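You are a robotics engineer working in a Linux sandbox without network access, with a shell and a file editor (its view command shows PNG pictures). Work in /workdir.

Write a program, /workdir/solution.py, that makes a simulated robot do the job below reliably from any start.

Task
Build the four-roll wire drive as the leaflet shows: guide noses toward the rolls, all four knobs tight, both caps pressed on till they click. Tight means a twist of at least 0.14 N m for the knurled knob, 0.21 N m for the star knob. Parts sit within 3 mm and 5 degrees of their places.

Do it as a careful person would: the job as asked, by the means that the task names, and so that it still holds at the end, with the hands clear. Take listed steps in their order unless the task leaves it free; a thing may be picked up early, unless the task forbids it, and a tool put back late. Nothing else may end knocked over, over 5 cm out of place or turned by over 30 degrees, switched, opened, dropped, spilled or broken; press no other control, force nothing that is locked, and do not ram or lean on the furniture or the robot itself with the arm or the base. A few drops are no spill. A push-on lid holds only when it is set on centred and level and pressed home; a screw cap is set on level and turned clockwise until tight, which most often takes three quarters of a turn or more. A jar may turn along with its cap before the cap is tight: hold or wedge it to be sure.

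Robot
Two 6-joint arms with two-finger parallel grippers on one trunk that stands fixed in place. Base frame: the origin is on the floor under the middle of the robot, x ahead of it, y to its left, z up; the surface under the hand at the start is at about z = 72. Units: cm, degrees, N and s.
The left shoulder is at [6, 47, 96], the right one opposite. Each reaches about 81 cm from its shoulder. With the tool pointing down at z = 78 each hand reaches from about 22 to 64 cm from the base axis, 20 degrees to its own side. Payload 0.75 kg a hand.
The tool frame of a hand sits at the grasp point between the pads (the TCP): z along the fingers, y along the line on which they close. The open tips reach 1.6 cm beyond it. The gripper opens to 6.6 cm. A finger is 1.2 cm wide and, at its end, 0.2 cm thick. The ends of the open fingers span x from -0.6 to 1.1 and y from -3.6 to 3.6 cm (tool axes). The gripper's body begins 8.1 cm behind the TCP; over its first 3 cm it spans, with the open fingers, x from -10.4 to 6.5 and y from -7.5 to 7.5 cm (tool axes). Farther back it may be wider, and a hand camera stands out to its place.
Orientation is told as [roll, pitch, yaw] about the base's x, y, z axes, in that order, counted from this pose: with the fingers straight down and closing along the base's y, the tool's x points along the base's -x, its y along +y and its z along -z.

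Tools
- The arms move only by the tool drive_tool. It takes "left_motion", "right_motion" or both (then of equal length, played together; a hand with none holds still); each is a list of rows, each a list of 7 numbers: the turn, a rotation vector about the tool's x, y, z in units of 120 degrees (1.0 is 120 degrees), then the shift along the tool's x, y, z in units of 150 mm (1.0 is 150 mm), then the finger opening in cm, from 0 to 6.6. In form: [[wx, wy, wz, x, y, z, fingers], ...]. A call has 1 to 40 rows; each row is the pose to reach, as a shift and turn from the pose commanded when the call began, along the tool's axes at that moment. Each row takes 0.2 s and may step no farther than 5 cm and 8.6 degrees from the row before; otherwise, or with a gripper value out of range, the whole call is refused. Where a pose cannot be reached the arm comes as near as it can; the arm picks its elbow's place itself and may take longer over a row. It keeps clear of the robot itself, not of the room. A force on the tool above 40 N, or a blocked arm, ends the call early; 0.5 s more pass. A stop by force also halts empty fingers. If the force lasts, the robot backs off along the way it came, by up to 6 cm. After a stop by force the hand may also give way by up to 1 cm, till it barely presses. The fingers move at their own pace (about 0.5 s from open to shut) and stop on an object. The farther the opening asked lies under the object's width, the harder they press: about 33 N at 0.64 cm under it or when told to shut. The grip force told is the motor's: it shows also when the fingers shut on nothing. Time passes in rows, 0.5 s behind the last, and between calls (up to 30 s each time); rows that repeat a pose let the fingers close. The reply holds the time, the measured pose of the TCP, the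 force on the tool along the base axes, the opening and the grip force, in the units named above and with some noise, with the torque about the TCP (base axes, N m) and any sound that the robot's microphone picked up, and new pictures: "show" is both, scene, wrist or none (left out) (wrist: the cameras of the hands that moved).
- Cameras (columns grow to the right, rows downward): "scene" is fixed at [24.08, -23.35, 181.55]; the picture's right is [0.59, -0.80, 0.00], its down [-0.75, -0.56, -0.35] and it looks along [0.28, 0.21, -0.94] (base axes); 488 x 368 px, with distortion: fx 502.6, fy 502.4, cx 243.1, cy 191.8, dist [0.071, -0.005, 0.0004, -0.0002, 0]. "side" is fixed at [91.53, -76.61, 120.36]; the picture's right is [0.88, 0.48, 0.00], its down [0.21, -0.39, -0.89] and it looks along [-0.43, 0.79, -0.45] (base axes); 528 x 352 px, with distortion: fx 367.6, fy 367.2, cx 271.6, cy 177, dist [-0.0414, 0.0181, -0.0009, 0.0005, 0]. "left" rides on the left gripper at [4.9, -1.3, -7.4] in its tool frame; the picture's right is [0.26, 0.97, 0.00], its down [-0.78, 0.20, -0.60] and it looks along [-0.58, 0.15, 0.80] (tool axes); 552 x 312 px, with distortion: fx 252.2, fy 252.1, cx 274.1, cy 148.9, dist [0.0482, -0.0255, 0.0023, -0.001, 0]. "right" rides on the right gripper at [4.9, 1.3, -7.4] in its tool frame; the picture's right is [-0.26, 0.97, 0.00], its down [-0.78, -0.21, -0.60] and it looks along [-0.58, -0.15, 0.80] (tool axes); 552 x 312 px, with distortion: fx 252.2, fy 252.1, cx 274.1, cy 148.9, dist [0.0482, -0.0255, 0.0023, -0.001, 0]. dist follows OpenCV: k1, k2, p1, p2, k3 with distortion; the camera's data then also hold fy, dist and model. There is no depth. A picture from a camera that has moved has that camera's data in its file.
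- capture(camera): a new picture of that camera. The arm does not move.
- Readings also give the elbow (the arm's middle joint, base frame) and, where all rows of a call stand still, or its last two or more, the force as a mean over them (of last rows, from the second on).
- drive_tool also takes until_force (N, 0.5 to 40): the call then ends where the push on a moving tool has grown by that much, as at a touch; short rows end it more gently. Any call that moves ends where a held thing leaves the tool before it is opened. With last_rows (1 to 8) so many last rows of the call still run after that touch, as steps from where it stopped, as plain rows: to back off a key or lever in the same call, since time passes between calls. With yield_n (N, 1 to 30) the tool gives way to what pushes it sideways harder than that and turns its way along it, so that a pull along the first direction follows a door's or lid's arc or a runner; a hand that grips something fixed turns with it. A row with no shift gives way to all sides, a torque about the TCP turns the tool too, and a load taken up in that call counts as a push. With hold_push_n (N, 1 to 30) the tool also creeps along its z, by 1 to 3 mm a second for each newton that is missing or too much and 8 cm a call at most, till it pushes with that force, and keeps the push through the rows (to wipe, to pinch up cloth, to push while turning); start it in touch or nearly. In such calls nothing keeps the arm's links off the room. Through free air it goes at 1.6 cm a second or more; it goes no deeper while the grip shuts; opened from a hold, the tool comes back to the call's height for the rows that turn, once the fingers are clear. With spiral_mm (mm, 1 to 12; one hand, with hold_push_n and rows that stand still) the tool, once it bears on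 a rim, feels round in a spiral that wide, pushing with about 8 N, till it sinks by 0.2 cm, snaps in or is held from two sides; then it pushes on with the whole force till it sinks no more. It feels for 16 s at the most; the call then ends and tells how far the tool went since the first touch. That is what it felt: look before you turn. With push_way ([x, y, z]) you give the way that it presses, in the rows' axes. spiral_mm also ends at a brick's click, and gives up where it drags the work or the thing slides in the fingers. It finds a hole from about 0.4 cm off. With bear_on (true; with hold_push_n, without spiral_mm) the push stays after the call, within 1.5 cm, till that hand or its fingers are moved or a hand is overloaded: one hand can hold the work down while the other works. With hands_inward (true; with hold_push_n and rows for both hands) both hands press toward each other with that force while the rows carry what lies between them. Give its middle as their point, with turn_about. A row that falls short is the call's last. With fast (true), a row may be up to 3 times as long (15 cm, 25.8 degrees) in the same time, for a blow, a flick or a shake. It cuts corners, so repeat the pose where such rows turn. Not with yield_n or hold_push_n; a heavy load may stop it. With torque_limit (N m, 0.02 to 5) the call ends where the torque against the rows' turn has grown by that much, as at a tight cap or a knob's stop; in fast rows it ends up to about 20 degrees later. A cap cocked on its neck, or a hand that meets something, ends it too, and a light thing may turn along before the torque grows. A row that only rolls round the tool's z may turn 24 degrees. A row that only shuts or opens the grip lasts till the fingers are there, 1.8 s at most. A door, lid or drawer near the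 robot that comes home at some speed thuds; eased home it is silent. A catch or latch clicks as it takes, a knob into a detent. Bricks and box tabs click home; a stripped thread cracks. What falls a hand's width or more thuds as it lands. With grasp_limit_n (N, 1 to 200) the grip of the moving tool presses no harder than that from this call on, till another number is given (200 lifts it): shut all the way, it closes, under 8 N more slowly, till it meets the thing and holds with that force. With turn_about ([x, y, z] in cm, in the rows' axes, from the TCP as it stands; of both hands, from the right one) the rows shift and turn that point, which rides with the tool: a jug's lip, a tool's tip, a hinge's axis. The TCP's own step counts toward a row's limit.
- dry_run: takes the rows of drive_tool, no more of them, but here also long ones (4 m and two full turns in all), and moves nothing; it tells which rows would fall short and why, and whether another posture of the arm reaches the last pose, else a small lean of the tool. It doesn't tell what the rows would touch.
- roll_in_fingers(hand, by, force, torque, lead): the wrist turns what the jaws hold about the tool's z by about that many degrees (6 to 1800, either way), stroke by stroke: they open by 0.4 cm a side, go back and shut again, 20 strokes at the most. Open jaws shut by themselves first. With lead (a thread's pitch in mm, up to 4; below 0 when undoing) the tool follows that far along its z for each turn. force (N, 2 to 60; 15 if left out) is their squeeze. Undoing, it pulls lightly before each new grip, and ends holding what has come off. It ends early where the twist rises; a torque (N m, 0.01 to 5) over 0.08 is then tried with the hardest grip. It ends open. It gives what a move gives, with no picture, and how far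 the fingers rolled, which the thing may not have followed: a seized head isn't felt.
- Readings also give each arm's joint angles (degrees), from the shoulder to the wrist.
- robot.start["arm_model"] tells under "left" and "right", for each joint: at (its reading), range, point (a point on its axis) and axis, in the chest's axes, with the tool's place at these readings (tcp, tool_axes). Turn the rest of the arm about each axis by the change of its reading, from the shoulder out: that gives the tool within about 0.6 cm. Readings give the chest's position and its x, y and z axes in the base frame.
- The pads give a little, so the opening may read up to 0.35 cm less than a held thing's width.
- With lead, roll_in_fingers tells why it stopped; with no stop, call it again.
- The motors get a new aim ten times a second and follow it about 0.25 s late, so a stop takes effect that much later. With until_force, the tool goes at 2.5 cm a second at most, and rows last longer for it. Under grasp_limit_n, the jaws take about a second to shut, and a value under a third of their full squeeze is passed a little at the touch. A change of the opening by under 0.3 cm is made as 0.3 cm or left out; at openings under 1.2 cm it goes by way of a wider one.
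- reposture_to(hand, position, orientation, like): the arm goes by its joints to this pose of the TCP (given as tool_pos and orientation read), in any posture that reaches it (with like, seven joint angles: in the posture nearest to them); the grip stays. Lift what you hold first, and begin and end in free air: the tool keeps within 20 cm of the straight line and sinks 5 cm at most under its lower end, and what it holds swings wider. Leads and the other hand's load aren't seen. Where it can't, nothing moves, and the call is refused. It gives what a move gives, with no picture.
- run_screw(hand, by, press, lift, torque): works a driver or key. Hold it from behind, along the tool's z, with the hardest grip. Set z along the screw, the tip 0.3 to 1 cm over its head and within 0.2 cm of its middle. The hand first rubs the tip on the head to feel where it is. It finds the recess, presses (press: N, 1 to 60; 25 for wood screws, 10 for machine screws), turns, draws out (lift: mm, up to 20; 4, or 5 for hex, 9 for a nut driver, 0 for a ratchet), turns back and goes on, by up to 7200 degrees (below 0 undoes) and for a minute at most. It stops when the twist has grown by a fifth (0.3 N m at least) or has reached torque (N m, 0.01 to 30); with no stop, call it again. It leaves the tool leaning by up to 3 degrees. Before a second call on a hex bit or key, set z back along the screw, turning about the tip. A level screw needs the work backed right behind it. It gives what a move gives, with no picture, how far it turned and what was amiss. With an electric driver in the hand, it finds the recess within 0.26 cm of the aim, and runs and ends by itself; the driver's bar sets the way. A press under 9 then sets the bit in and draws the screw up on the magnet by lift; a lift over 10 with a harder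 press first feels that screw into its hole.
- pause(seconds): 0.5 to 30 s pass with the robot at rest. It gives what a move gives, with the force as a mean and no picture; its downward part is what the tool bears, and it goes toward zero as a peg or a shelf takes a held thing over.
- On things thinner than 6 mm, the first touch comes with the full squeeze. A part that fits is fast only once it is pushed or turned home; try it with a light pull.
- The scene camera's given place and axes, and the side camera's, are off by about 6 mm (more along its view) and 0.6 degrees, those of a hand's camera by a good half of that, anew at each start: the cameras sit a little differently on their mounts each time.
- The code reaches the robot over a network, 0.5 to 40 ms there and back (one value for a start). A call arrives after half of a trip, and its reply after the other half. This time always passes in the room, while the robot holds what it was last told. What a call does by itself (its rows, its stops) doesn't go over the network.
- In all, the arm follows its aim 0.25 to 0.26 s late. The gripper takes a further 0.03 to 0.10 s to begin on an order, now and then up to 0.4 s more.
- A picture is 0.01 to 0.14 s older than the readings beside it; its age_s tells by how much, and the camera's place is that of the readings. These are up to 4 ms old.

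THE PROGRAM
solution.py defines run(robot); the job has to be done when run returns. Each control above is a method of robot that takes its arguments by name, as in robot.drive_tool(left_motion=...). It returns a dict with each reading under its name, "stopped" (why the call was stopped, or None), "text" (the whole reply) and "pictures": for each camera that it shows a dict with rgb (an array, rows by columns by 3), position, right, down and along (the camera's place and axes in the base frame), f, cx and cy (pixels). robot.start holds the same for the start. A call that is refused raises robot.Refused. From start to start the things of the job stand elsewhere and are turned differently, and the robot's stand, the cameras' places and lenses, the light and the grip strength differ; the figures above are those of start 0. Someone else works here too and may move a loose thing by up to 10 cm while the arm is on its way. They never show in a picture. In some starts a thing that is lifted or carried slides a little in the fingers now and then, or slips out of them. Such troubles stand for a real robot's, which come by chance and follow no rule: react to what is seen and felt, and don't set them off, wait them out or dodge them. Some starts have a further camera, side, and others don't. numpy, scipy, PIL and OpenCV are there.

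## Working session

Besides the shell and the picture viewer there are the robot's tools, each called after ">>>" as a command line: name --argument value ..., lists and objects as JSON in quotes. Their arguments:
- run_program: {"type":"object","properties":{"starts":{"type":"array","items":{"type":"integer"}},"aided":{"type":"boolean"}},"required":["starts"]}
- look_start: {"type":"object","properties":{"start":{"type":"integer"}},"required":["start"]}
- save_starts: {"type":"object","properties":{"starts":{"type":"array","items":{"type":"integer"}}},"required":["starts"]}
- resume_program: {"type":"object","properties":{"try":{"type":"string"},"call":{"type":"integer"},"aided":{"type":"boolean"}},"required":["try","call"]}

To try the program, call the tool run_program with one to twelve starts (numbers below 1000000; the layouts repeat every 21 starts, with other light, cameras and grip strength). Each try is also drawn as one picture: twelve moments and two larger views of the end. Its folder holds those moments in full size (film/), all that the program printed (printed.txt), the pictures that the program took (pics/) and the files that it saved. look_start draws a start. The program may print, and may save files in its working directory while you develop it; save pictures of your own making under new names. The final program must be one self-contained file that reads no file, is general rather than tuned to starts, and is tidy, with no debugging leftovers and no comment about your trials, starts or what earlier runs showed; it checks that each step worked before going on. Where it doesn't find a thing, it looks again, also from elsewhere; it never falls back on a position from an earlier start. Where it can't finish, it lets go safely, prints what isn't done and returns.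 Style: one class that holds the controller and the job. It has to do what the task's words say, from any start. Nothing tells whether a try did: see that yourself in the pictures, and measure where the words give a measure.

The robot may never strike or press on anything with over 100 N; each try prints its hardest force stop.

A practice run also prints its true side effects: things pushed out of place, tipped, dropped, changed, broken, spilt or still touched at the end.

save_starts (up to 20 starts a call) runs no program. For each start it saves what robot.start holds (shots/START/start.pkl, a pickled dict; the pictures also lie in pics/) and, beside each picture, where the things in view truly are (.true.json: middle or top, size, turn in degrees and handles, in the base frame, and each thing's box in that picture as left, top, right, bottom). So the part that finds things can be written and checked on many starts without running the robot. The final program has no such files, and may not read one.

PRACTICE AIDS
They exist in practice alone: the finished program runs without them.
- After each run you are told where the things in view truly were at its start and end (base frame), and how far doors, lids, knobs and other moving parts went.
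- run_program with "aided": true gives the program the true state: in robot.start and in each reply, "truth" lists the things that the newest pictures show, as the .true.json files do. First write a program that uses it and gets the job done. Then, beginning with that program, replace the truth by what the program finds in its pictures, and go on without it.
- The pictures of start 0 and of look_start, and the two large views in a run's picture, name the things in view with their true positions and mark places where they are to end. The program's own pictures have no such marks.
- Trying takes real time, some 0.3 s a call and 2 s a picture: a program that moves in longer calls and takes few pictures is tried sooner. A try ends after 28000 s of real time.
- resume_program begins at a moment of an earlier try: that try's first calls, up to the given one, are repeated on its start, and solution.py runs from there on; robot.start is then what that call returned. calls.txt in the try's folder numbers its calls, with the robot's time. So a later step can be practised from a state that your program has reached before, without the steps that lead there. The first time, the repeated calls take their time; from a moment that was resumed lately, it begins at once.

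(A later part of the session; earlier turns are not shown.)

```bash
cd /workdir && cat src/e_core.py
```

```text
# ---------------------------------------------------------------- the controller and the job

FRICTION = np.array([.28, .8, .27, .14, .08, .26]) * DEG
SAG = np.array([0, .025, .011, .031, .047, 0]) * DEG
GIVE = np.array([.4, .42, .8, .8, .8, .8]) * DEG  # of each joint, per N m
ARM_PRIOR = np.r_[np.array([1.2, .8, .8, 3, 3, 3]) * DEG, .8, .8, .4, spread((.3, .3, .6), .35)]
CALIBRATION_PRIOR = np.r_[3, 3, 3 * DEG, ARM_PRIOR, ARM_PRIOR]
CARRY_HEIGHT = TABLE + PLATE_HEIGHT + 5.9  # of the lowest point of a hand and its load
TRUNK_ROOM = 20.8  # a wrist keeps this far from the robot's own axis


def loose_part(name, T, fallen, support=1.):
    """fallen: whether it may lie otherwise than upright; support, nose: the evidence for it and for its way round."""
    return SimpleNamespace(kind=name, T=T, fallen=fallen, support=support, nose=.5, placed=False, turns=0.)


class WireDrive:
    def __init__(self, robot):
        self.robot = robot
        self.reply = start = robot.start
        self.arms = [self.describe_arm(start, name, side) for name, side in (('left', 1), ('right', -1))]
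        self.left, self.right = self.arms
        self.plate = self.plate_guess = self.leaflet = self.reference = None
        self.steps = list(STEPS)
        self.parts = []
        self.last_places = []
        self.surveyed = False
        self.sounds = ''
        self.sightings = []
        self.calibration = np.zeros(len(CALIBRATION_PRIOR))

    @staticmethod
    def describe_arm(start, name, side):
        model = start['arm_model'][name]
        points = np.array(model['point'] + [model['tcp']])
        upper, fore, hand = np.linalg.norm(points[[3, 5, 7]] - points[[1, 3, 5]], axis=1)
        arm = SimpleNamespace(name=name, side=side, shoulder=points[1] + start['chest position'],
                              links=(0, upper, fore, 0, 0, hand), offset=np.zeros(6), shift=np.zeros(3),
                              trim=np.zeros(6), way=np.zeros(6), friction=FRICTION.copy(), part=None, held=None,
                              parked=False, grip=start[name + '_width'], width=start[name + '_width'])
        tool, view = read_pose(start, name), make_view(start['pictures'][name])
        arm.lens = {key: getattr(view, key) for key in ('focal', 'centre', 'dist', 'size')}
        arm.q = inverse(arm, tool)
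        arm.command = arm.q - WireDrive.sag(arm, arm.q)
        arm.mount = arm.nominal_mount = inv(tool) @ view.T
        return arm

    # ------------------------------------------------------------ moving

    @staticmethod
    def sag(arm, q):
        """How far the joints come to rest beyond their command under the hand's weight."""
        T, J = forward(arm, q, True)
        return -SAG * (J[:3].T + np.cross(J[3:].T, -10 * T[:3, 2]))[:, 2]

    @staticmethod
    def tool(arm):
        return tool_at(arm, arm.q)

    def note(self, reply):
        self.reply = reply
        self.sounds += str(reply.get('heard') or '')
        for arm in self.arms:
            arm.q = inverse(arm, read_pose(reply, arm.name))
            arm.width = reply[arm.name + '_width']
            if arm.part:
                arm.part.T = self.tool(arm) @ arm.held

    def send(self, arm, commands, grips=None, **options):
        """Play joint commands as drive_tool rows; False if the robot cut them short."""
        grips = [arm.grip] * len(commands) if grips is None else grips
        rows, last = [], arm.command
        for q, grip in zip(commands, grips):
            sweep = np.abs(forward(arm, last, True)[1] @ (q - last))
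            n = int(max(np.linalg.norm(sweep[:3]) / 3.5, np.linalg.norm(sweep[3:]) / (7 * DEG),
                        np.abs(q - last).max() / (9 * DEG))) + 1
            rows += [(last + (q - last) * (i + 1) / n, grip) for i in range(n)]
            last = q
        while rows:
            batch, rows = rows[:40], rows[40:]
            origin = forward(arm, arm.command)
            motion = [[*map(float, np.roll(gap(origin, forward(arm, q)), 3) / np.repeat([120 * DEG, 15], 3)),
                       float(np.clip(grip, 0, 6.6))] for q, grip in batch]
            extra = {key: value for key, value in options.items() if key != 'show' or not rows}
            self.note(self.robot.drive_tool(**{arm.name + '_motion': motion}, **extra))
            arm.command, arm.grip = batch[-1]
            cut = self.reply['stopped'] or 'out of reach' in self.reply['text'] or 'hold_push_n' in options
            if cut:
                arm.command, arm.way, arm.trim = arm.q - self.sag(arm, arm.q), np.zeros(6), np.zeros(6)
            if arm.part and arm.width < .4:
                part, arm.part = arm.part, None
                self.forget(part)
                raise RuntimeError('it slipped out of the fingers')
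            if cut:
                return False
        return True

    def aim(self, arm, q, way):
        """Command that brings the joints to the readings q when they arrive going that way."""
        return q - self.sag(arm, q) + arm.friction * way + arm.trim

    def follow(self, arm, path, grips=None, rest=0, **options):
        """Go through joint readings, leading each joint by its friction."""
        last, commands = arm.q, []
        for q in path:
            moving = np.abs(q - last) > .06 * DEG
            arm.way = np.where(moving, np.sign(q - last), arm.way)
            last = np.where(moving, q, last)
            commands.append(self.aim(arm, q, arm.way))
        if grips is not None:
            grips = list(np.broadcast_to(grips, len(path))) + [np.ravel(grips)[-1]] * rest
        return self.send(arm, commands + commands[-1:] * rest, grips, **options)

    @staticmethod
    def straight(arm, start, goal, stride=1.):
        """Joint readings along a straight, eased line."""
        d = gap(start, goal)
        n = int(1.5 * max(np.linalg.norm(d[:3]) / stride, np.linalg.norm(d[3:]) / (5 * DEG))) + 1
        return [joints_for(arm, blend(start, goal, t)) for t in ease(n)]

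    @staticmethod
    def lowest(arm, tool):
        """Height of the lowest point of the hand and of what it holds, at a tool pose."""
        load = [hull_of(arm.part.kind, arm.held)] if arm.part else []
        return apply(tool, np.vstack([hand_points(arm.width, arm.side)[0], *load]))[:, 2].min()

    def curved(self, arm, start, goal):
        """Eased line in joint space, which keeps the wrist from folding, raised wherever it would dip."""
        ends = tool_at(arm, start), tool_at(arm, goal)
        n = int(1.5 * max(np.linalg.norm(gap(*ends)[:3]) / 3.3, np.abs(goal - start).max() / (8 * DEG))) + 2
        levels, path = [self.lowest(arm, T) for T in ends], []
        for t in ease(n):
            q = start + (goal - start) * t
            T = tool_at(arm, q)
            dip = max(0, np.interp(t, (0, 1), levels) - self.lowest(arm, T))
            path.append(q - np.eye(6)[1] * dip / np.linalg.norm((T[:3, 3] - arm.shoulder)[:2]))
        return path

    @staticmethod
    def learn(arm, path):
        """After a free move: book the miss of the joints that ran to the end on the command and on their friction."""
        miss = (arm.q - path[-1] - arm.trim).clip(-DEG, DEG)
        miss *= (path[-1] - path[max(-len(path), -5)]) * arm.way > .5 * DEG
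        arm.command = arm.command + .2 * miss
        arm.friction = (arm.friction - .1 * miss * arm.way).clip(.3 * FRICTION, 2 * FRICTION)

    def glide(self, arm, goal, stride=1., free=True, **options):
        path = self.straight(arm, self.tool(arm), goal, stride)
        done = self.follow(arm, path, **options)
        if done and free:
            self.learn(arm, path)
        return done

    def travel(self, arm, goal, height=CARRY_HEIGHT, **options):
        """Up, across at a safe height and down."""
        start, arm.parked = self.tool(arm), False
        top = [lifted(T, max(0, height - self.lowest(arm, T))) for T in (start, goal)]
        path = self.straight(arm, start, top[0], 2.) if top[0][2, 3] > start[2, 3] + .3 else [arm.q]
        path += self.curved(arm, path[-1], joints_for(arm, top[1]))
        if top[1][2, 3] > goal[2, 3]:
            path += self.straight(arm, top[1], goal, 2.)
        arm.trim = np.zeros(6)
        done = self.follow(arm, path, **options)
        if done:
            self.learn(arm, path)
        return done

    def reach(self, arm, goal, **options):
        """Go straight to a pose where the way is clear, else over the top; a blocked hand rises and tries again."""
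        way = [blend(self.tool(arm), goal, t) for t in np.linspace(.1, .9, 9)]
        near = np.linalg.norm(gap(way[0], way[-1])[:3]) < 12 and np.abs(joints_for(arm, goal) - arm.q).max() < 60 * DEG
        if arm.part is None and near and self.clearance(arm, way, 6.6, self.obstacles()).min() > .3:
            done = self.glide(arm, goal, 2., **options)
        else:
            done = self.travel(arm, goal, **options)
        if not done and not self.travel(arm, goal, CARRY_HEIGHT + 4, **options):
            raise RuntimeError('the hand was stopped on its way')

    def hover(self, arm, goal, point, slack, tries=4):
        """Come down on a pose, each time from the same side of every joint, till a tool point is within the slack."""
        q = joints_for(arm, goal)
        above = joints_for(arm, lifted(goal, .8)) - q
        arm.way = np.where(np.abs(above) > .05 * DEG, -np.sign(above), 1)
        back = above - arm.way * (2 * arm.friction + np.array([.2, 0, .2, .3, .3, .3]) * DEG)
        for attempt in range(tries):
            command = self.aim(arm, q, arm.way)
            self.send(arm, [command + back * t for t in (1, 1, .6, .3, 0, 0)])
            miss = apply(self.tool(arm), point) - apply(goal, point)
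            say('   hover', miss)
            if np.hypot(*miss[:2]) < slack:
                break
            if attempt < tries - 1:
                arm.trim = arm.trim - (arm.q - q) * 1 / (attempt + 1.6)
        return miss

    def slide(self, arm, start, goal, n=4, sway=None, **options):
        """Shift the command as from one pose to another. Only idle joints and those that sway change their lead."""
        q = joints_for(arm, start)
        path = np.array([joints_for(arm, blend(start, goal, t)) for t in np.arange(1, n + 1) / n]) - q
        ways = np.tile(arm.way + np.sign(path[-1]) * (arm.way == 0) * (np.abs(path[-1]) > .05 * DEG), (n, 1))
        if sway is not None:
            path[:, 3:5] += sway
            ways[:, 3:5] = np.sign(np.diff(path[:, 3:5], axis=0, prepend=0))
        commands, arm.way = arm.command + path + arm.friction * (ways - arm.way), ways[-1]
        return self.send(arm, commands, **options)

    def fingers(self, arm, opening, **options):
        return self.send(arm, [arm.command] * 2, [opening] * 2, **options)

    def park(self, arm):
        if not arm.parked:
            self.travel(arm, pose((27, 38 * arm.side, 96), hand_axes(-10 * DEG * arm.side, 0)), CARRY_HEIGHT + 3)
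        arm.parked = True

    def other(self, arm):
        return self.right if arm is self.left else self.left

    def make_room(self, arm):
        self.park(self.other(arm))

    # ------------------------------------------------------------ looking

    def look(self, arm, picture=None):
        """The hand camera's picture at its calibrated pose, with the fingers marked as blocking."""
        picture = picture or (self.reply.get('pictures') or {}).get(arm.name)
        if picture is None:
            picture = self.robot.capture(camera=arm.name)['pictures'][arm.name]
        view = make_view(picture)
        view.arm, view.opening = arm, arm.width
        view.q = inverse(arm, view.T @ inv(arm.nominal_mount))
        view.tool = tool_at(arm, view.q)
        view.T = view.tool @ arm.mount
        view.blockers = self.finger_solids(view.tool, arm.width)
        view.blockers += self.finger_solids(self.tool(self.other(arm)), self.other(arm).width)
        view.free = ~paint(view, [apply(view.tool, hull) for hull in finger_hulls(arm.width, .2)])
        return view

    @staticmethod
    def finger_solids(tool, opening, grow=.08):
        return [ConvexHull(apply(tool, hull)).equations for hull in finger_hulls(opening, grow)]

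    def fixtures(self, grow=0.):
        """The plate's body and the leaflet as convex solids."""
        solids = [block_planes(block, self.plate, grow) for block in PLATE_BLOCKS[:2]]
        return solids if self.leaflet is None else solids + [block_planes(LEAFLET_BLOCK, self.leaflet, grow + .5)]

    def solids(self, subject=None):
        """All known things but the subject, as convex solids."""
        solids = [block_planes(block, part.T, .04) for part in self.parts if part is not subject
                  for block in KINDS[part.kind].blocks]
        return solids if subject is None else solids + [solid @ inv(self.plate) for solid in PLATE_SOLIDS]

    def among(self, view, subject=None):
        """The view with all known things but its subject as further blockers."""
        return SimpleNamespace(**{**vars(view), 'blockers': view.blockers + self.solids(subject)})

    def set_calibration(self, x):
        self.calibration = x
        self.plate = pose((*x[:2], 0)) @ self.plate_guess @ flat(0, 0, 0, x[2])
        for arm, own in zip(self.arms, x[3:].reshape(2, -1)):
            arm.offset, arm.shift, arm.mount = own[:6], own[6:9], arm.nominal_mount @ step(own[9:])

    def calibrate(self):
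        """Joint offsets, arm bases, camera mounts and plate pose that explain all sightings."""
        def residuals(x):
            self.set_calibration(x)
            out = [x / CALIBRATION_PRIOR]
            for arm, q, seen, rows in self.sightings:
                expected = inv(arm.mount)
                if q is not None:
                    expected = expected @ inv(tool_at(arm, q)) @ self.plate
                r = rows[:, :6] @ gap(seen, expected) - rows[:, 6]
                out.append(r / (1 + r @ r / 100) ** .25)
            return np.hstack(out)
        self.set_calibration(least_squares(residuals, self.calibration, x_scale=CALIBRATION_PRIOR, max_nfev=15).x)

    def sight_fingers(self, views):
        """Find the open fingers in the brightest pixels of several views, in which they alone stay dark."""
        arm, model = views[0].arm, finger_model(views[0].opening)
        view = SimpleNamespace(**{**vars(views[0]), 'T': arm.mount, 'blockers': [], 'free': np.ones_like(views[0].free),
                                  'light': np.max([v.light for v in views], 0),
                                  'rgb': np.max([v.rgb for v in views], 0)})
        vars(view).pop('field', None)
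        guesses = [pose(arm.mount[:3, 2] * depth) for depth in np.arange(-1.4, 1.5, .2)]
        fit = best_fit([fit_pose([view], model, T, spread(.5, .6), (6, 4, 3, 2))
                        for T in search_pose(view, model, guesses, 30)[:4]])
        say('fingers', fit.share, sh(fit.T))
        if fit.share > .8:
            self.sightings.append((arm, None, inv(view.T) @ fit.T, condense(fit, np.diag(spread(.01, .1)))))
            self.calibrate()

    def sight_plate(self, view, doubt):
        """Find the plate in a view whose pose may be off by `doubt` degrees."""
        along, guesses = view.T[:3, 2], []
        middle = view.T[:3, 3] + 15 * along
        for roll in np.arange(-(doubt // 2), doubt // 2 + 1) * 2 * DEG:
            for depth in ((-1.6, 0, 1.6) if doubt > 4 else (-.7, 0, .7) if doubt > 1 else (0,)):
                guesses.append(step(np.r_[middle + depth * along, roll * along]) @ pose(-middle) @ self.plate)
        fit = best_fit([fit_pose([view], plate_model, T, spread(2, 5), (6, 4, 3, 2))
                        for T in search_pose(view, plate_model, guesses, int(8 * doubt))[:4]])
        say('plate', view.arm.name, round(fit.share, 2), fit.count)
        if fit.share < .7 or fit.count < 90:
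            return False
        eye = apply(inv(fit.T), view.T[:3, 3])
        errors = np.c_[np.diag(spread(.02, .1)), np.r_[eye * np.linalg.norm(eye) * 2e-4, 0, 0, 0]]
        self.sightings.append((view.arm, view.q, inv(view.T) @ fit.T, condense(fit, errors)))
        self.calibrate()
        return True

    # ------------------------------------------------------------ finding the plate

    @staticmethod
    def viewpoint(arm, target, heading, tilt, distance):
        """Tool pose whose camera sees the target between and beyond the fingers."""
        R = hand_axes(heading, tilt)
        return pose(target - R @ (arm.mount[:3, 3] * (1, 0, 1) + distance * np.array([-.5, 0, .87])), R)

    @staticmethod
    def bearing(arm, point):
        return np.arctan2(point[1] - arm.shoulder[1], point[0] - arm.shoulder[0])

    def scene(self):
        """The scene camera's view, with both hands out of its way."""
        for arm in self.arms:
            self.park(arm)
        return make_view(self.robot.capture(camera='scene')['pictures']['scene'])

    def guess_plate(self):
        """Rough place of the plate from the scene camera: the patch of its size that is greyer than the table."""
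        view = self.scene()
        xs, ys = np.arange(25, 85, .25), np.arange(-40, 40, .25)
        grid = np.stack([*np.meshgrid(xs, ys, indexing='ij'), np.full((len(xs), len(ys)), TABLE + PLATE_HEIGHT)], -1)
        image = np.log(sample(cv2.GaussianBlur(view.rgb, (0, 0), .6), project(view, grid)).clip(0) + 8)
        blue = image[..., 2] - image[..., :2].mean(2)
        grey = np.float32(np.abs(blue - np.median(blue[in_frame(view, grid)]) - .25) < .13) * in_frame(view, grid)
        score = 2 * cv2.blur(grey, (83, 75)) - cv2.blur(grey, (99, 91))
        i, j = np.unravel_index(score.argmax(), score.shape)
        return flat(xs[i] - PLATE_OUTLINE[:, 0].mean(), ys[j], TABLE + PLATE_HEIGHT)

    def calibrate_arm(self, arm):
        middle, found, views = apply(self.plate, (1, 0, 0)), 0, []
        for turn, tilt, distance in ((-25, 12, 24), (-45, 22, 17), (0, 0, 36), (32, 10, 30), (30, 33, 17),
                                     (0, 18, 16), (-15, 8, 30), (15, 20, 22), (-35, 15, 20), (0, 10, 25)):
            heading = self.bearing(arm, middle) - turn * DEG * arm.side
            poses = [self.viewpoint(arm, middle, heading, (tilt + extra) * DEG, distance) for extra in range(0, 25, 3)]
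            poses = [T for T in poses if reach_margin(joints_for(arm, T)) > 5 and T[2, 3] > middle[2] + 6]
            if not poses:
                continue
            self.travel(arm, poses[0], 0., rest=2, show='wrist')
            views.append(self.look(arm))
            found += self.sight_plate(views[-1], 8 if found == 0 else 4 if found < 3 else 2)
            if found == 6:
                break
        self.sight_fingers(views)
        return views if found >= 4 else []

    def set_up(self):
        """Find the plate, calibrate both arms on it and find the leaflet."""
        for _ in range(2):
            self.plate_guess, self.sightings, views = self.guess_plate(), [], []
            self.set_calibration(np.zeros(len(CALIBRATION_PRIOR)))
            for arm in self.arms:
                self.make_room(arm)
                views.append(self.calibrate_arm(arm))
            if all(views):
                views = sum(views, [])
                for view in views:
                    view.T = tool_at(view.arm, view.q) @ view.arm.mount
                self.leaflet = find_leaflet(views)
                return
        raise LookupError('the plate is not to be seen')
```

```bash
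cd /workdir && cp old/final_a.py solution.py && cat src/g_job.py | head -380
```

```text
    # ------------------------------------------------------------ finding the parts

    def loose(self, name):
        return [part for part in self.parts if part.kind == name and not part.placed]

    def missing(self):
        return Counter(name for name, _ in STEPS) - Counter(part.kind for part in self.parts)

    def forget(self, part):
        self.parts = [other for other in self.parts if other is not part]
        self.last_places.append(part.T[:2, 3])

    def toned(self, view, subject=None):
        """The view with its tones, and with all known things but its subject masked."""
        view = self.among(view, subject)
        view.blockers += self.fixtures()
        read_tones(view)
        return view

    def survey_poses(self, cells):
        """Poses high over the table, each with its arm and the cells that its camera would see."""
        fixtures = self.fixtures(1.)
        for arm in self.arms:
            for x, y, tilt, turn in np.ndindex(4, 6, 2, 2):
                target = np.array([36 + 10 * x, (9 * y - 4) * arm.side, TABLE])
                T = self.viewpoint(arm, target, self.bearing(arm, target) * (.3 + .5 * turn), -14 * tilt * DEG, 30)
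                if reach_margin(joints_for(arm, T)) > 6:
                    view = SimpleNamespace(T=T @ arm.mount, **arm.lens)
                    eye = view.T[:3, 3]
                    steep = np.linalg.norm(cells - eye, axis=1) < 1.55 * (eye[2] - TABLE)
                    blocked = hidden(cells, eye, fixtures + self.finger_solids(T, 6.6, .6))
                    yield arm, T, in_frame(view, cells, 22) & steep & ~blocked

    def take_stock(self, clues, fallen):
        """Add the missing parts from the clues, those with the most support first."""
        middles = np.array([middle_of(name, T) for _, name, T in clues]).reshape(-1, 3)
        alike = (cdist(middles, middles) < 1.5) & np.equal.outer(*[[clue[1] for clue in clues]] * 2)
        scores = np.array([clue[0] for clue in clues])
        support = alike @ scores + scores
        for i in np.argsort(-support):
            _, name, T = clues[i]
            room = min(distance(apply(frame, (*middles[i, :2], TABLE + .3)), block)
                       for frame, blocks in self.obstacles() for block in blocks)
            if support[i] > .15 and name in self.missing() and room > .7 - .4 * fallen:
                self.parts.append(loose_part(name, T, fallen, support[i]))

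    def survey(self):
        """Look over the table, always where least has been seen, until every part is accounted for.
        A part that has gone astray may have fallen over."""
        cells = np.array([(x, y, TABLE + 1) for x in range(24, 79, 2) for y in range(-58, 59, 2)])
        kinds, fallen, self.surveyed = self.missing(), self.surveyed, True
        need = np.exp(-(np.abs((cells[:, :2] - (52, 0)) / (24, 46)) ** 4).sum(1))
        for place in self.last_places:
            need += 20 * np.exp(-(np.linalg.norm(cells[:, :2] - place, axis=1) / 10) ** 2)
        poses, known, clues, arm = list(self.survey_poses(cells)), self.parts, [], self.right
        for _ in range(24):
            arm, T, seen = poses.pop(np.argmax([need[seen].sum() * (1 + .5 * (its is arm)) for its, _, seen in poses]))
            self.make_room(arm)
            self.travel(arm, T, CARRY_HEIGHT + 3, grips=6.6, rest=1, show='wrist')
            self.parts = list(known)
            clues += spot_parts(self.toned(self.look(arm)), kinds, fallen)
            need[seen] *= .2
            self.take_stock(clues, fallen)
            doubtful = [part.T[:2, 3] for part in self.parts[len(known):] if part.support < .35]
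            say('survey', arm.name, T[:3, 3], len(self.parts), np.array([p.support for p in self.parts[len(known):]]))
            if not self.missing():
                if not doubtful:
                    break
                for place in doubtful:
                    need += 3 * np.exp(-(np.linalg.norm(cells[:, :2] - place, axis=1) / 4) ** 2)

    def off_plate(self, point):
        """How far a point lies outside the plate's outline."""
        return distance(apply(inv(self.plate), (*point[:2], self.plate[2, 3] - PLATE_HEIGHT / 2)), PLATE_BLOCKS[0])

    def likely_places(self):
        """Where a part was lost over the plate and where the scene has changed, nearest to the latest loss first.
        Each change is given by the places that it may stand for: on the plate, on the parts there, or on the table."""
        view, level = self.scene(), self.plate[2, 3]
        view.T = pose(self.plate[:3, 3] - self.plate_guess[:3, 3]) @ view.T
        found = [[np.r_[place, level + 1.1]] for place in self.last_places if self.off_plate(place) < 0]
        for pixel in changes(self.reference, view):
            high, top, low = (on_level(view, pixel, level + z)[0] for z in (1.1, 3., 1.1 - PLATE_HEIGHT))
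            outside = self.off_plate(high)
            if outside < 25 and low[0] > 24:
                found.append([high] * int(outside < 1.5) + [top] * int(outside < -1.5) + [low] * int(outside > -1.5))
        loss = self.last_places[-1] if self.last_places else self.plate[:2, 3]
        return sorted(found, key=lambda places: np.linalg.norm(places[0][:2] - loss))

    def account_for_parts(self, name):
        """Find the missing parts. A lost one of this kind is sought on the plate, then all over the table,
        and last among other things, wherever the scene has changed."""
        likely = self.likely_places() if self.surveyed and name in self.missing() else []
        for places in [places for places in likely if places[0][2] > self.plate[2, 3]]:
            self.rescue(name, places)
        if self.missing():
            self.survey()
        for places in [places for places in likely if places[0][2] < self.plate[2, 3]][:3]:
            self.rescue(name, places)
        self.last_places = []

    def find_part(self, part, views, reach, turns=(0,)):
        """Fit a part near where it is thought to stand, searching in the last of the views."""
        views, name, fits = [self.among(view, part) for view in views], part.kind, []
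        guesses = [turned(name, part.T, turn * DEG) for turn in turns]
        for T in search_pose(views[-1], part_model(name), guesses, reach)[:3]:
            fits.append(fit_resting(views, name, T, .2, (5, 3, 2), at_rest(name, lifted(T, part.T[2, 3] - T[2, 3]))))
        return best_fit(fits)

    def overlook(self, arm, T, headings, steepest=-6):
        """Look at a part's pose from near by: steeply, and from the first of the headings that the arm can take."""
        poses = [self.viewpoint(arm, apply(T, UP), heading, tilt * DEG, distance)
                 for heading in headings for tilt in range(steepest, 49, 6) for distance in (16, 19)]
        merits = self.rate(arm, poses, 6.6, self.obstacles())
        self.make_room(arm)
        self.reach(arm, poses[np.argmax(np.minimum(merits, .6))], grips=6.6, show='wrist')
        return self.look(arm)

    def look_askance(self, arm, T, side, steepest=-6):
        """Look at a part's pose from up to so many degrees beside the arm's own way to it."""
        return self.overlook(arm, T, self.bearing(arm, T[:3, 3]) + side * DEG * np.array([1, .7, .4]), steepest)

    def nearer_arm(self, T):
        return self.left if T[1, 3] > 0 else self.right

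    def examine(self, part):
        """Tell how a part lies that may have fallen over, looking from more sides while that is unclear."""
        name, arm = part.kind, self.nearer_arm(part.T)
        poses = list(rest_poses(name, middle_of(name, part.T), True))
        axes, scores = np.array([T[:3, 2] for T in poses]), np.zeros(len(poses))
        for count, side in enumerate((-45, 45, 0, -80, 80)):
            view = self.toned(self.look_askance(arm, part.T, side, 18 if count > 1 else -6), part)
            fits = [weigh_pose(view, name, T) for T in poses]
            scores += [fit.score for fit in fits]
            best = scores.argmax()
            lead = scores[best] - scores[axes @ axes[best] < .75].max()
            say('examine', name, axes[best], 'lead %.2f share %.2f like %.2f' % (lead, fits[best].share, fits[best].like), truth_of(self, part))
            if count and lead > .25:
                break
        if scores[best] < .6 * (count + 1):
            self.parts = [other for other in self.parts if other.placed]
            raise RuntimeError('it is not where it was seen')
        part.T, part.fallen = fits[best].T, False

    def inspect(self, plan):
        """Find the plan's part from near by, and a guide's nose, if need be from other sides; returns the view."""
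        arm, part = plan.arm, plan.part
        turns = range(-30, 31, 6) if KINDS[part.kind].period or part.kind == 'star' or not upright(part.T) else (0,)
        for sides in ((0,), (60, -60, 30, -30), (-60, 60, -30, 30)):
            view = self.overlook(arm, part.T, heading_of(plan.pick) + np.multiply(sides, DEG))
            fit = best_fit([self.find_part(part, [view], 40, np.add(turns, half))
                            for half in ((0, 180) if part.kind == 'arm' else (0,))])
            toned = self.toned(view, part)
            like = likeness(toned, part.kind, fit.T)[0]
            say('first', round(fit.share, 2), fit.count, round(like, 2), sh(inv(part.T) @ fit.T))
            if fit.share < .5 or like < .03:
                self.forget(part)
                raise RuntimeError('it is not where it was seen')
            part.T, end = fit.T, upright(fit.T) and NOSE.get(part.kind)
            if end:
                part.nose += nose_sign(toned, part.T, end) - nose_sign(toned, part.T, -end)
                say('nose %.2f' % part.nose)
                if part.nose < 0:
                    part.T, part.nose = turned(part.kind, part.T, np.pi), -part.nose
            if not end or part.nose > 1.2:
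                break
        return view

    # ------------------------------------------------------------ picking up

    def pick(self, plan, first):
        arm, part = plan.arm, plan.part
        planned, opening = part.T, plan.width + 1.4 + 2.2 * abs(plan.skew)
        self.reach(arm, lifted(plan.pick, headroom(part, plan.pick) + .6), grips=opening, show='wrist')
        second = self.look(arm)
        fit = fit_resting([self.among(view, part) for view in (first, second)], part.kind, part.T, .3, (6, 4, 3, 2))
        say('second', round(fit.share, 2), fit.count, sh(inv(part.T) @ fit.T))
        if fit.share < .65:  # where the two views disagree, the nearer one counts
            alone = self.find_part(part, [second], 16)
            say('alone', round(alone.share, 2), alone.count, sh(inv(part.T) @ alone.T))
            fit = alone if alone.share > .82 else fit
        if fit.share < .5:
            raise RuntimeError('it is not seen between the fingers')
        part.T, round_ = fit.T, not KINDS[part.kind].period and abs(fit.T[2, 2]) > .9
        goal = (pose(part.T[:3, 3] - planned[:3, 3]) if round_ else part.T @ inv(planned)) @ plan.pick
        arm.square, self.sounds = inv(goal) @ part.T @ flat(0, 0, 0, plan.skew), ''
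        self.grip(arm, part, goal, plan.width, 2.2 * abs(plan.skew))

    def grip(self, arm, part, goal, width, slack=0.):
        """Bring the open fingers down to a pose beside a part and shut them on it."""
        above, opening = lifted(goal, headroom(part, goal) + .4), arm.grip
        miss = self.hover(arm, above, arm.square[:3, 3], .12, 3)
        self.slide(arm, lifted(above, miss[2]), goal, 6)
        say('down miss', self.tool(arm)[:3, 3] - goal[:3, 3])
        if self.tool(arm)[2, 3] > goal[2, 3] + .45:
            raise RuntimeError('the fingers did not get down beside it')
        self.fingers(arm, 0)
        say('width', arm.width, self.reply[arm.name + '_finger_force'], self.tool(arm)[:3, 3] - goal[:3, 3])
        if not -.45 < arm.width - width < .25 + slack:
            self.fingers(arm, opening)
            raise RuntimeError('the grip has the wrong width')
        arm.part, arm.held = part, self.between_pads(arm, inv(self.tool(arm)) @ part.T)

    def rescue(self, name, places):
        """If a missing part of this kind lies near one of the places, in whatever way, set it on a free spot."""
        middle = np.mean(places, 0)
        arms = [arm for arm in self.arms if np.linalg.norm((middle - arm.shoulder)[:2]) < 78]
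        if name not in self.missing() or not arms:
            return
        part = loose_part(name, pose(middle - UP), True)
        self.stage = 'rescue ' + name
        views = [self.anchor(self.look_askance(arm, part.T, side)) for arm in arms for side in (-40, 0, 40)]
        fit = fit_stray([self.among(view, part) for view in views], name, places, self.obstacles())
        part.T = fit.T
        say('stray', name, '%.2f' % fit.overall, middle_of(name, fit.T), fit.T[:3, 2], truth_of(self, part))
        if fit.overall < .63:
            return
        plan = self.plan_tip(part)
        say('rescue merit %.2f' % plan.merit)
        if plan.merit < -.8:
            raise LookupError('it has fallen where no hand can get at it')
        self.make_room(plan.arm)
        self.reach(plan.arm, lifted(plan.pick, headroom(part, plan.pick) + .6), grips=plan.width + 1.1)
        plan.arm.square = inv(plan.pick) @ part.T
        self.grip(plan.arm, part, plan.pick, plan.width)
        self.parts.append(part)
        self.put_down(plan.arm, [plan.goal])

    def fetch(self, name, goal):
        """Take a part of this kind in a grip that suits the goal, by way of the table if need be."""
        for _ in range(9):
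            if self.last_places or not self.loose(name):
                self.account_for_parts(name)
            if not self.loose(name):
                self.parts = [part for part in self.parts if part.placed]
                raise LookupError('it is nowhere to be seen')
            for part in self.loose(name):
                if part.fallen:
                    self.examine(part)
            rough = self.plan_leg(name, goal)
            self.stage = 'pick ' + name
            view = self.inspect(rough)
            plan = self.plan_move(rough.part, rough.goal, [rough.arm])
            say('plan', rough.part.kind, rough.arm.name, 'relay' * (rough.goal is not goal), 'tip' * (not upright(rough.part.T)), '%.2f %.2f' % (rough.merit, plan.merit))
            if plan.merit > min(rough.merit - .2, .3):
                self.pick(plan, view)
                if plan.goal is goal:
                    return plan.arm
                self.stage = 'relay ' + name
                plan.part.fallen = not upright(plan.part.T)
                self.put_down(plan.arm, [plan.goal])
        raise RuntimeError('no grip suits its place')

    @staticmethod
    def between_pads(arm, held):
        """A pose in the hand as the pads allow it: centred between them and pivoted only about their axis."""
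        turn = held[:3, :3] @ arm.square[:3, :3].T
        return pose((held[0, 3], arm.square[1, 3], held[2, 3]),
                    about(1, np.arctan2(turn[0, 2] - turn[2, 0], turn[0, 0] + turn[2, 2])) @ arm.square[:3, :3])

    @staticmethod
    def hold_errors(arm):
        """The ways in which the held part may lie off its pose in the hand, as columns in its own axes."""
        name, across = arm.part.kind, arm.held[1, :3] * (1, 1, 0)
        axes, pad = np.c_[np.cross(across, UP), across, UP], UP * (KINDS[name].low + .4)
        ways = np.block([[axes, np.cross(pad, axes.T).T], [0 * axes, axes]])
        return ways * spread((.25, .04, .25), (.6, 3, .5 if name in GUIDES else 4))

    # ------------------------------------------------------------ lining up

    def side_view(self, worker):
        """Pose from which the free hand's camera best sees the held part across the working camera's view."""
        arm, tool, part = self.other(worker), self.tool(worker), worker.part
        point = part.T[:3, 3]
        own = (tool @ worker.mount)[:2, 3] - point[:2]
        busy = np.vstack([apply(lifted(tool, dz), hand_points(worker.width, worker.side)[0]) for dz in (0, -3)])
        solids = self.finger_solids(tool, worker.width) + self.solids(part)
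        poses = [self.viewpoint(arm, point, self.bearing(arm, point) + turn * DEG, tilt * DEG, distance)
                 for turn in range(-45, 46, 15) for tilt in (32, 42) for distance in (20, 23, 26, 30)]
        best = None, 0
        for T, merit in zip(poses, self.rate(arm, poses, 6.6, self.obstacles())):
            if merit > .4 and cdist(apply(T, hand_points(6.6, arm.side)[0]), busy).min() > 3.5:
                eye = (T @ arm.mount)[:3, 3]
                way = eye - point
                across = abs(own[0] * way[1] - own[1] * way[0]) / np.linalg.norm(own) / np.linalg.norm(way)
                E, own_solids = part_edges(part.kind, apply(inv(part.T), eye))
                E = E[~hidden(E[:, :3], apply(inv(part.T), eye), own_solids)]
                worth = across * (~hidden(apply(part.T, E[:, :3]), eye, solids)).sum() ** .5 / np.linalg.norm(way)
                if worth > best[1]:
                    best = T, worth
        return best[0]

    def anchor(self, view):
        """Correct a view's pose by the plate in it."""
        fit = fit_pose([self.among(view)], plate_model, self.plate, spread(.1, .2), (4, 3, 2))
        say('plate', view.arm.name, round(fit.share, 2), fit.count, sh(inv(self.plate) @ fit.T))
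        if fit.share > .6:
            view.T = self.plate @ inv(fit.T) @ view.T
        return view

    def both_views(self, arm):
        """Pictures of the free hand's camera, brought to the side if it can be, and of the working hand's."""
        other = self.other(arm)
        side = self.side_view(arm) if other.parked and arm.part else None
        if side is not None:
            self.travel(other, side, grips=6.6, rest=1, show='wrist')
        return [self.anchor(self.look(one)) for one in (other, arm) if not one.parked]

    def measure_hold(self, arm, views, suspect):
        """See how the part lies in the hand, searching wider if it may have slid."""
        part, errors, model = arm.part, self.hold_errors(arm), part_model(arm.part.kind)
        hand, tool = views[-1].T @ inv(arm.mount), views[-1].tool
        guess, prior = hand @ arm.held, hand @ self.between_pads(arm, arm.held)
        views = [self.among(view, part) for view in views]
        fit = fit_pose(views, model, guess, errors, (7, 5, 3, 2), prior)
        say('hold', round(fit.share, 2), fit.count, sh(inv(guess) @ fit.T), sh(inv(tool) @ fit.T)[:3])
        if fit.share < (.8 if suspect else .66):
            shifts = np.linspace(-2.4, 2.4, 5)
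            starts = [prior @ step(errors @ (x, 0, z, 0, pivot, 0))
                      for x in shifts for z in shifts for pivot in (-4, 0, 4)]
            wide = best_fit([fit_pose(views, model, T, errors, (5, 3, 2)) for T in starts])
            say('wide', round(wide.share, 2), wide.count, sh(inv(guess) @ wide.T))
            fit = wide if wide.share > max(fit.share + .12, .66) else fit
        seen = fit.share > .5 or fit.overall > .65  # a dark part stands out poorly from the fingers in the far view
        if seen:
            arm.held, part.T = inv(tool) @ fit.T, fit.T
        return seen

    def on_axle(self, seat, name, views):
        """The seat of a part that goes on a pressure arm's axle, moved to where that axle is seen."""
        base = min((part for part in self.parts if part.kind == name), key=lambda p: np.linalg.norm(gap(seat, p.T)[:3]))
        fit = fit_pose([self.among(view, base) for view in views], part_model(name), base.T,
                       spread((.1, .15, .03), (.2, .2, 2)), (4, 3, 2))
        say('base', round(fit.share, 2), fit.count, sh(inv(base.T) @ fit.T))
        if fit.share > .6:
            base.T = flat(*fit.T[:2, 3], base.T[2, 3], yaw_of(fit.T))
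        return pose(np.r_[base.T[:2, 3] - seat[:2, 3], 0]) @ seat

    # ------------------------------------------------------------ setting down

    @staticmethod
    def height(arm, seat):
        return arm.part.T[2, 3] - seat[2, 3]

    def lower(self, arm, seat, depth=0.):
        """Lower the held part toward its seat in short steps until it is there or stops; its height is returned."""
        goal = seat @ inv(arm.held)
        while True:
            before = self.height(arm, seat)
            after = max(before - .5, depth - .3)
            self.slide(arm, lifted(goal, before), lifted(goal, after), 3)
            height = self.height(arm, seat)
            say('  h %.2f' % after, sh(inv(seat) @ arm.part.T), self.reply[arm.name + '_force'])
            if height < depth + .1 or before - height < .15:
                return height

    def relax(self, arm):
        """Take the load off an arm whose part bears on something."""
        arm.way = np.zeros(6)
        self.send(arm, [self.aim(arm, arm.q, 0)] * 2)

    def let_go(self, arm, T):
        """Open as wide as there is room and rise, leaving the part at the pose T."""
        self.relax(arm)
        part, tool, opening = arm.part, self.tool(arm), arm.width + .85
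        part.T, arm.part = T, None
        way_up, obstacles = [lifted(tool, dz) for dz in range(4)], self.obstacles(part)
        for _ in range(3):
            opening += .6 * (self.clearance(arm, way_up, opening + .6, obstacles).min() > .2)
        self.fingers(arm, min(opening, 6.6))
        say('release', opening, self.tool(arm)[:3, 3] - tool[:3, 3])
        self.glide(arm, lifted(tool, KINDS[part.kind].height + 1.5))

    def put_down(self, arm, goals):
        """Set the held part on the table, at the best of the goals or else at any free place."""
        part, name = arm.part, arm.part.kind
        seat = self.best_seat(arm, goals) if goals else None
        if seat is None:
            spots, level = self.free_spots(part), pose(R=at_rest(name, part.T)[:3, :3])
```

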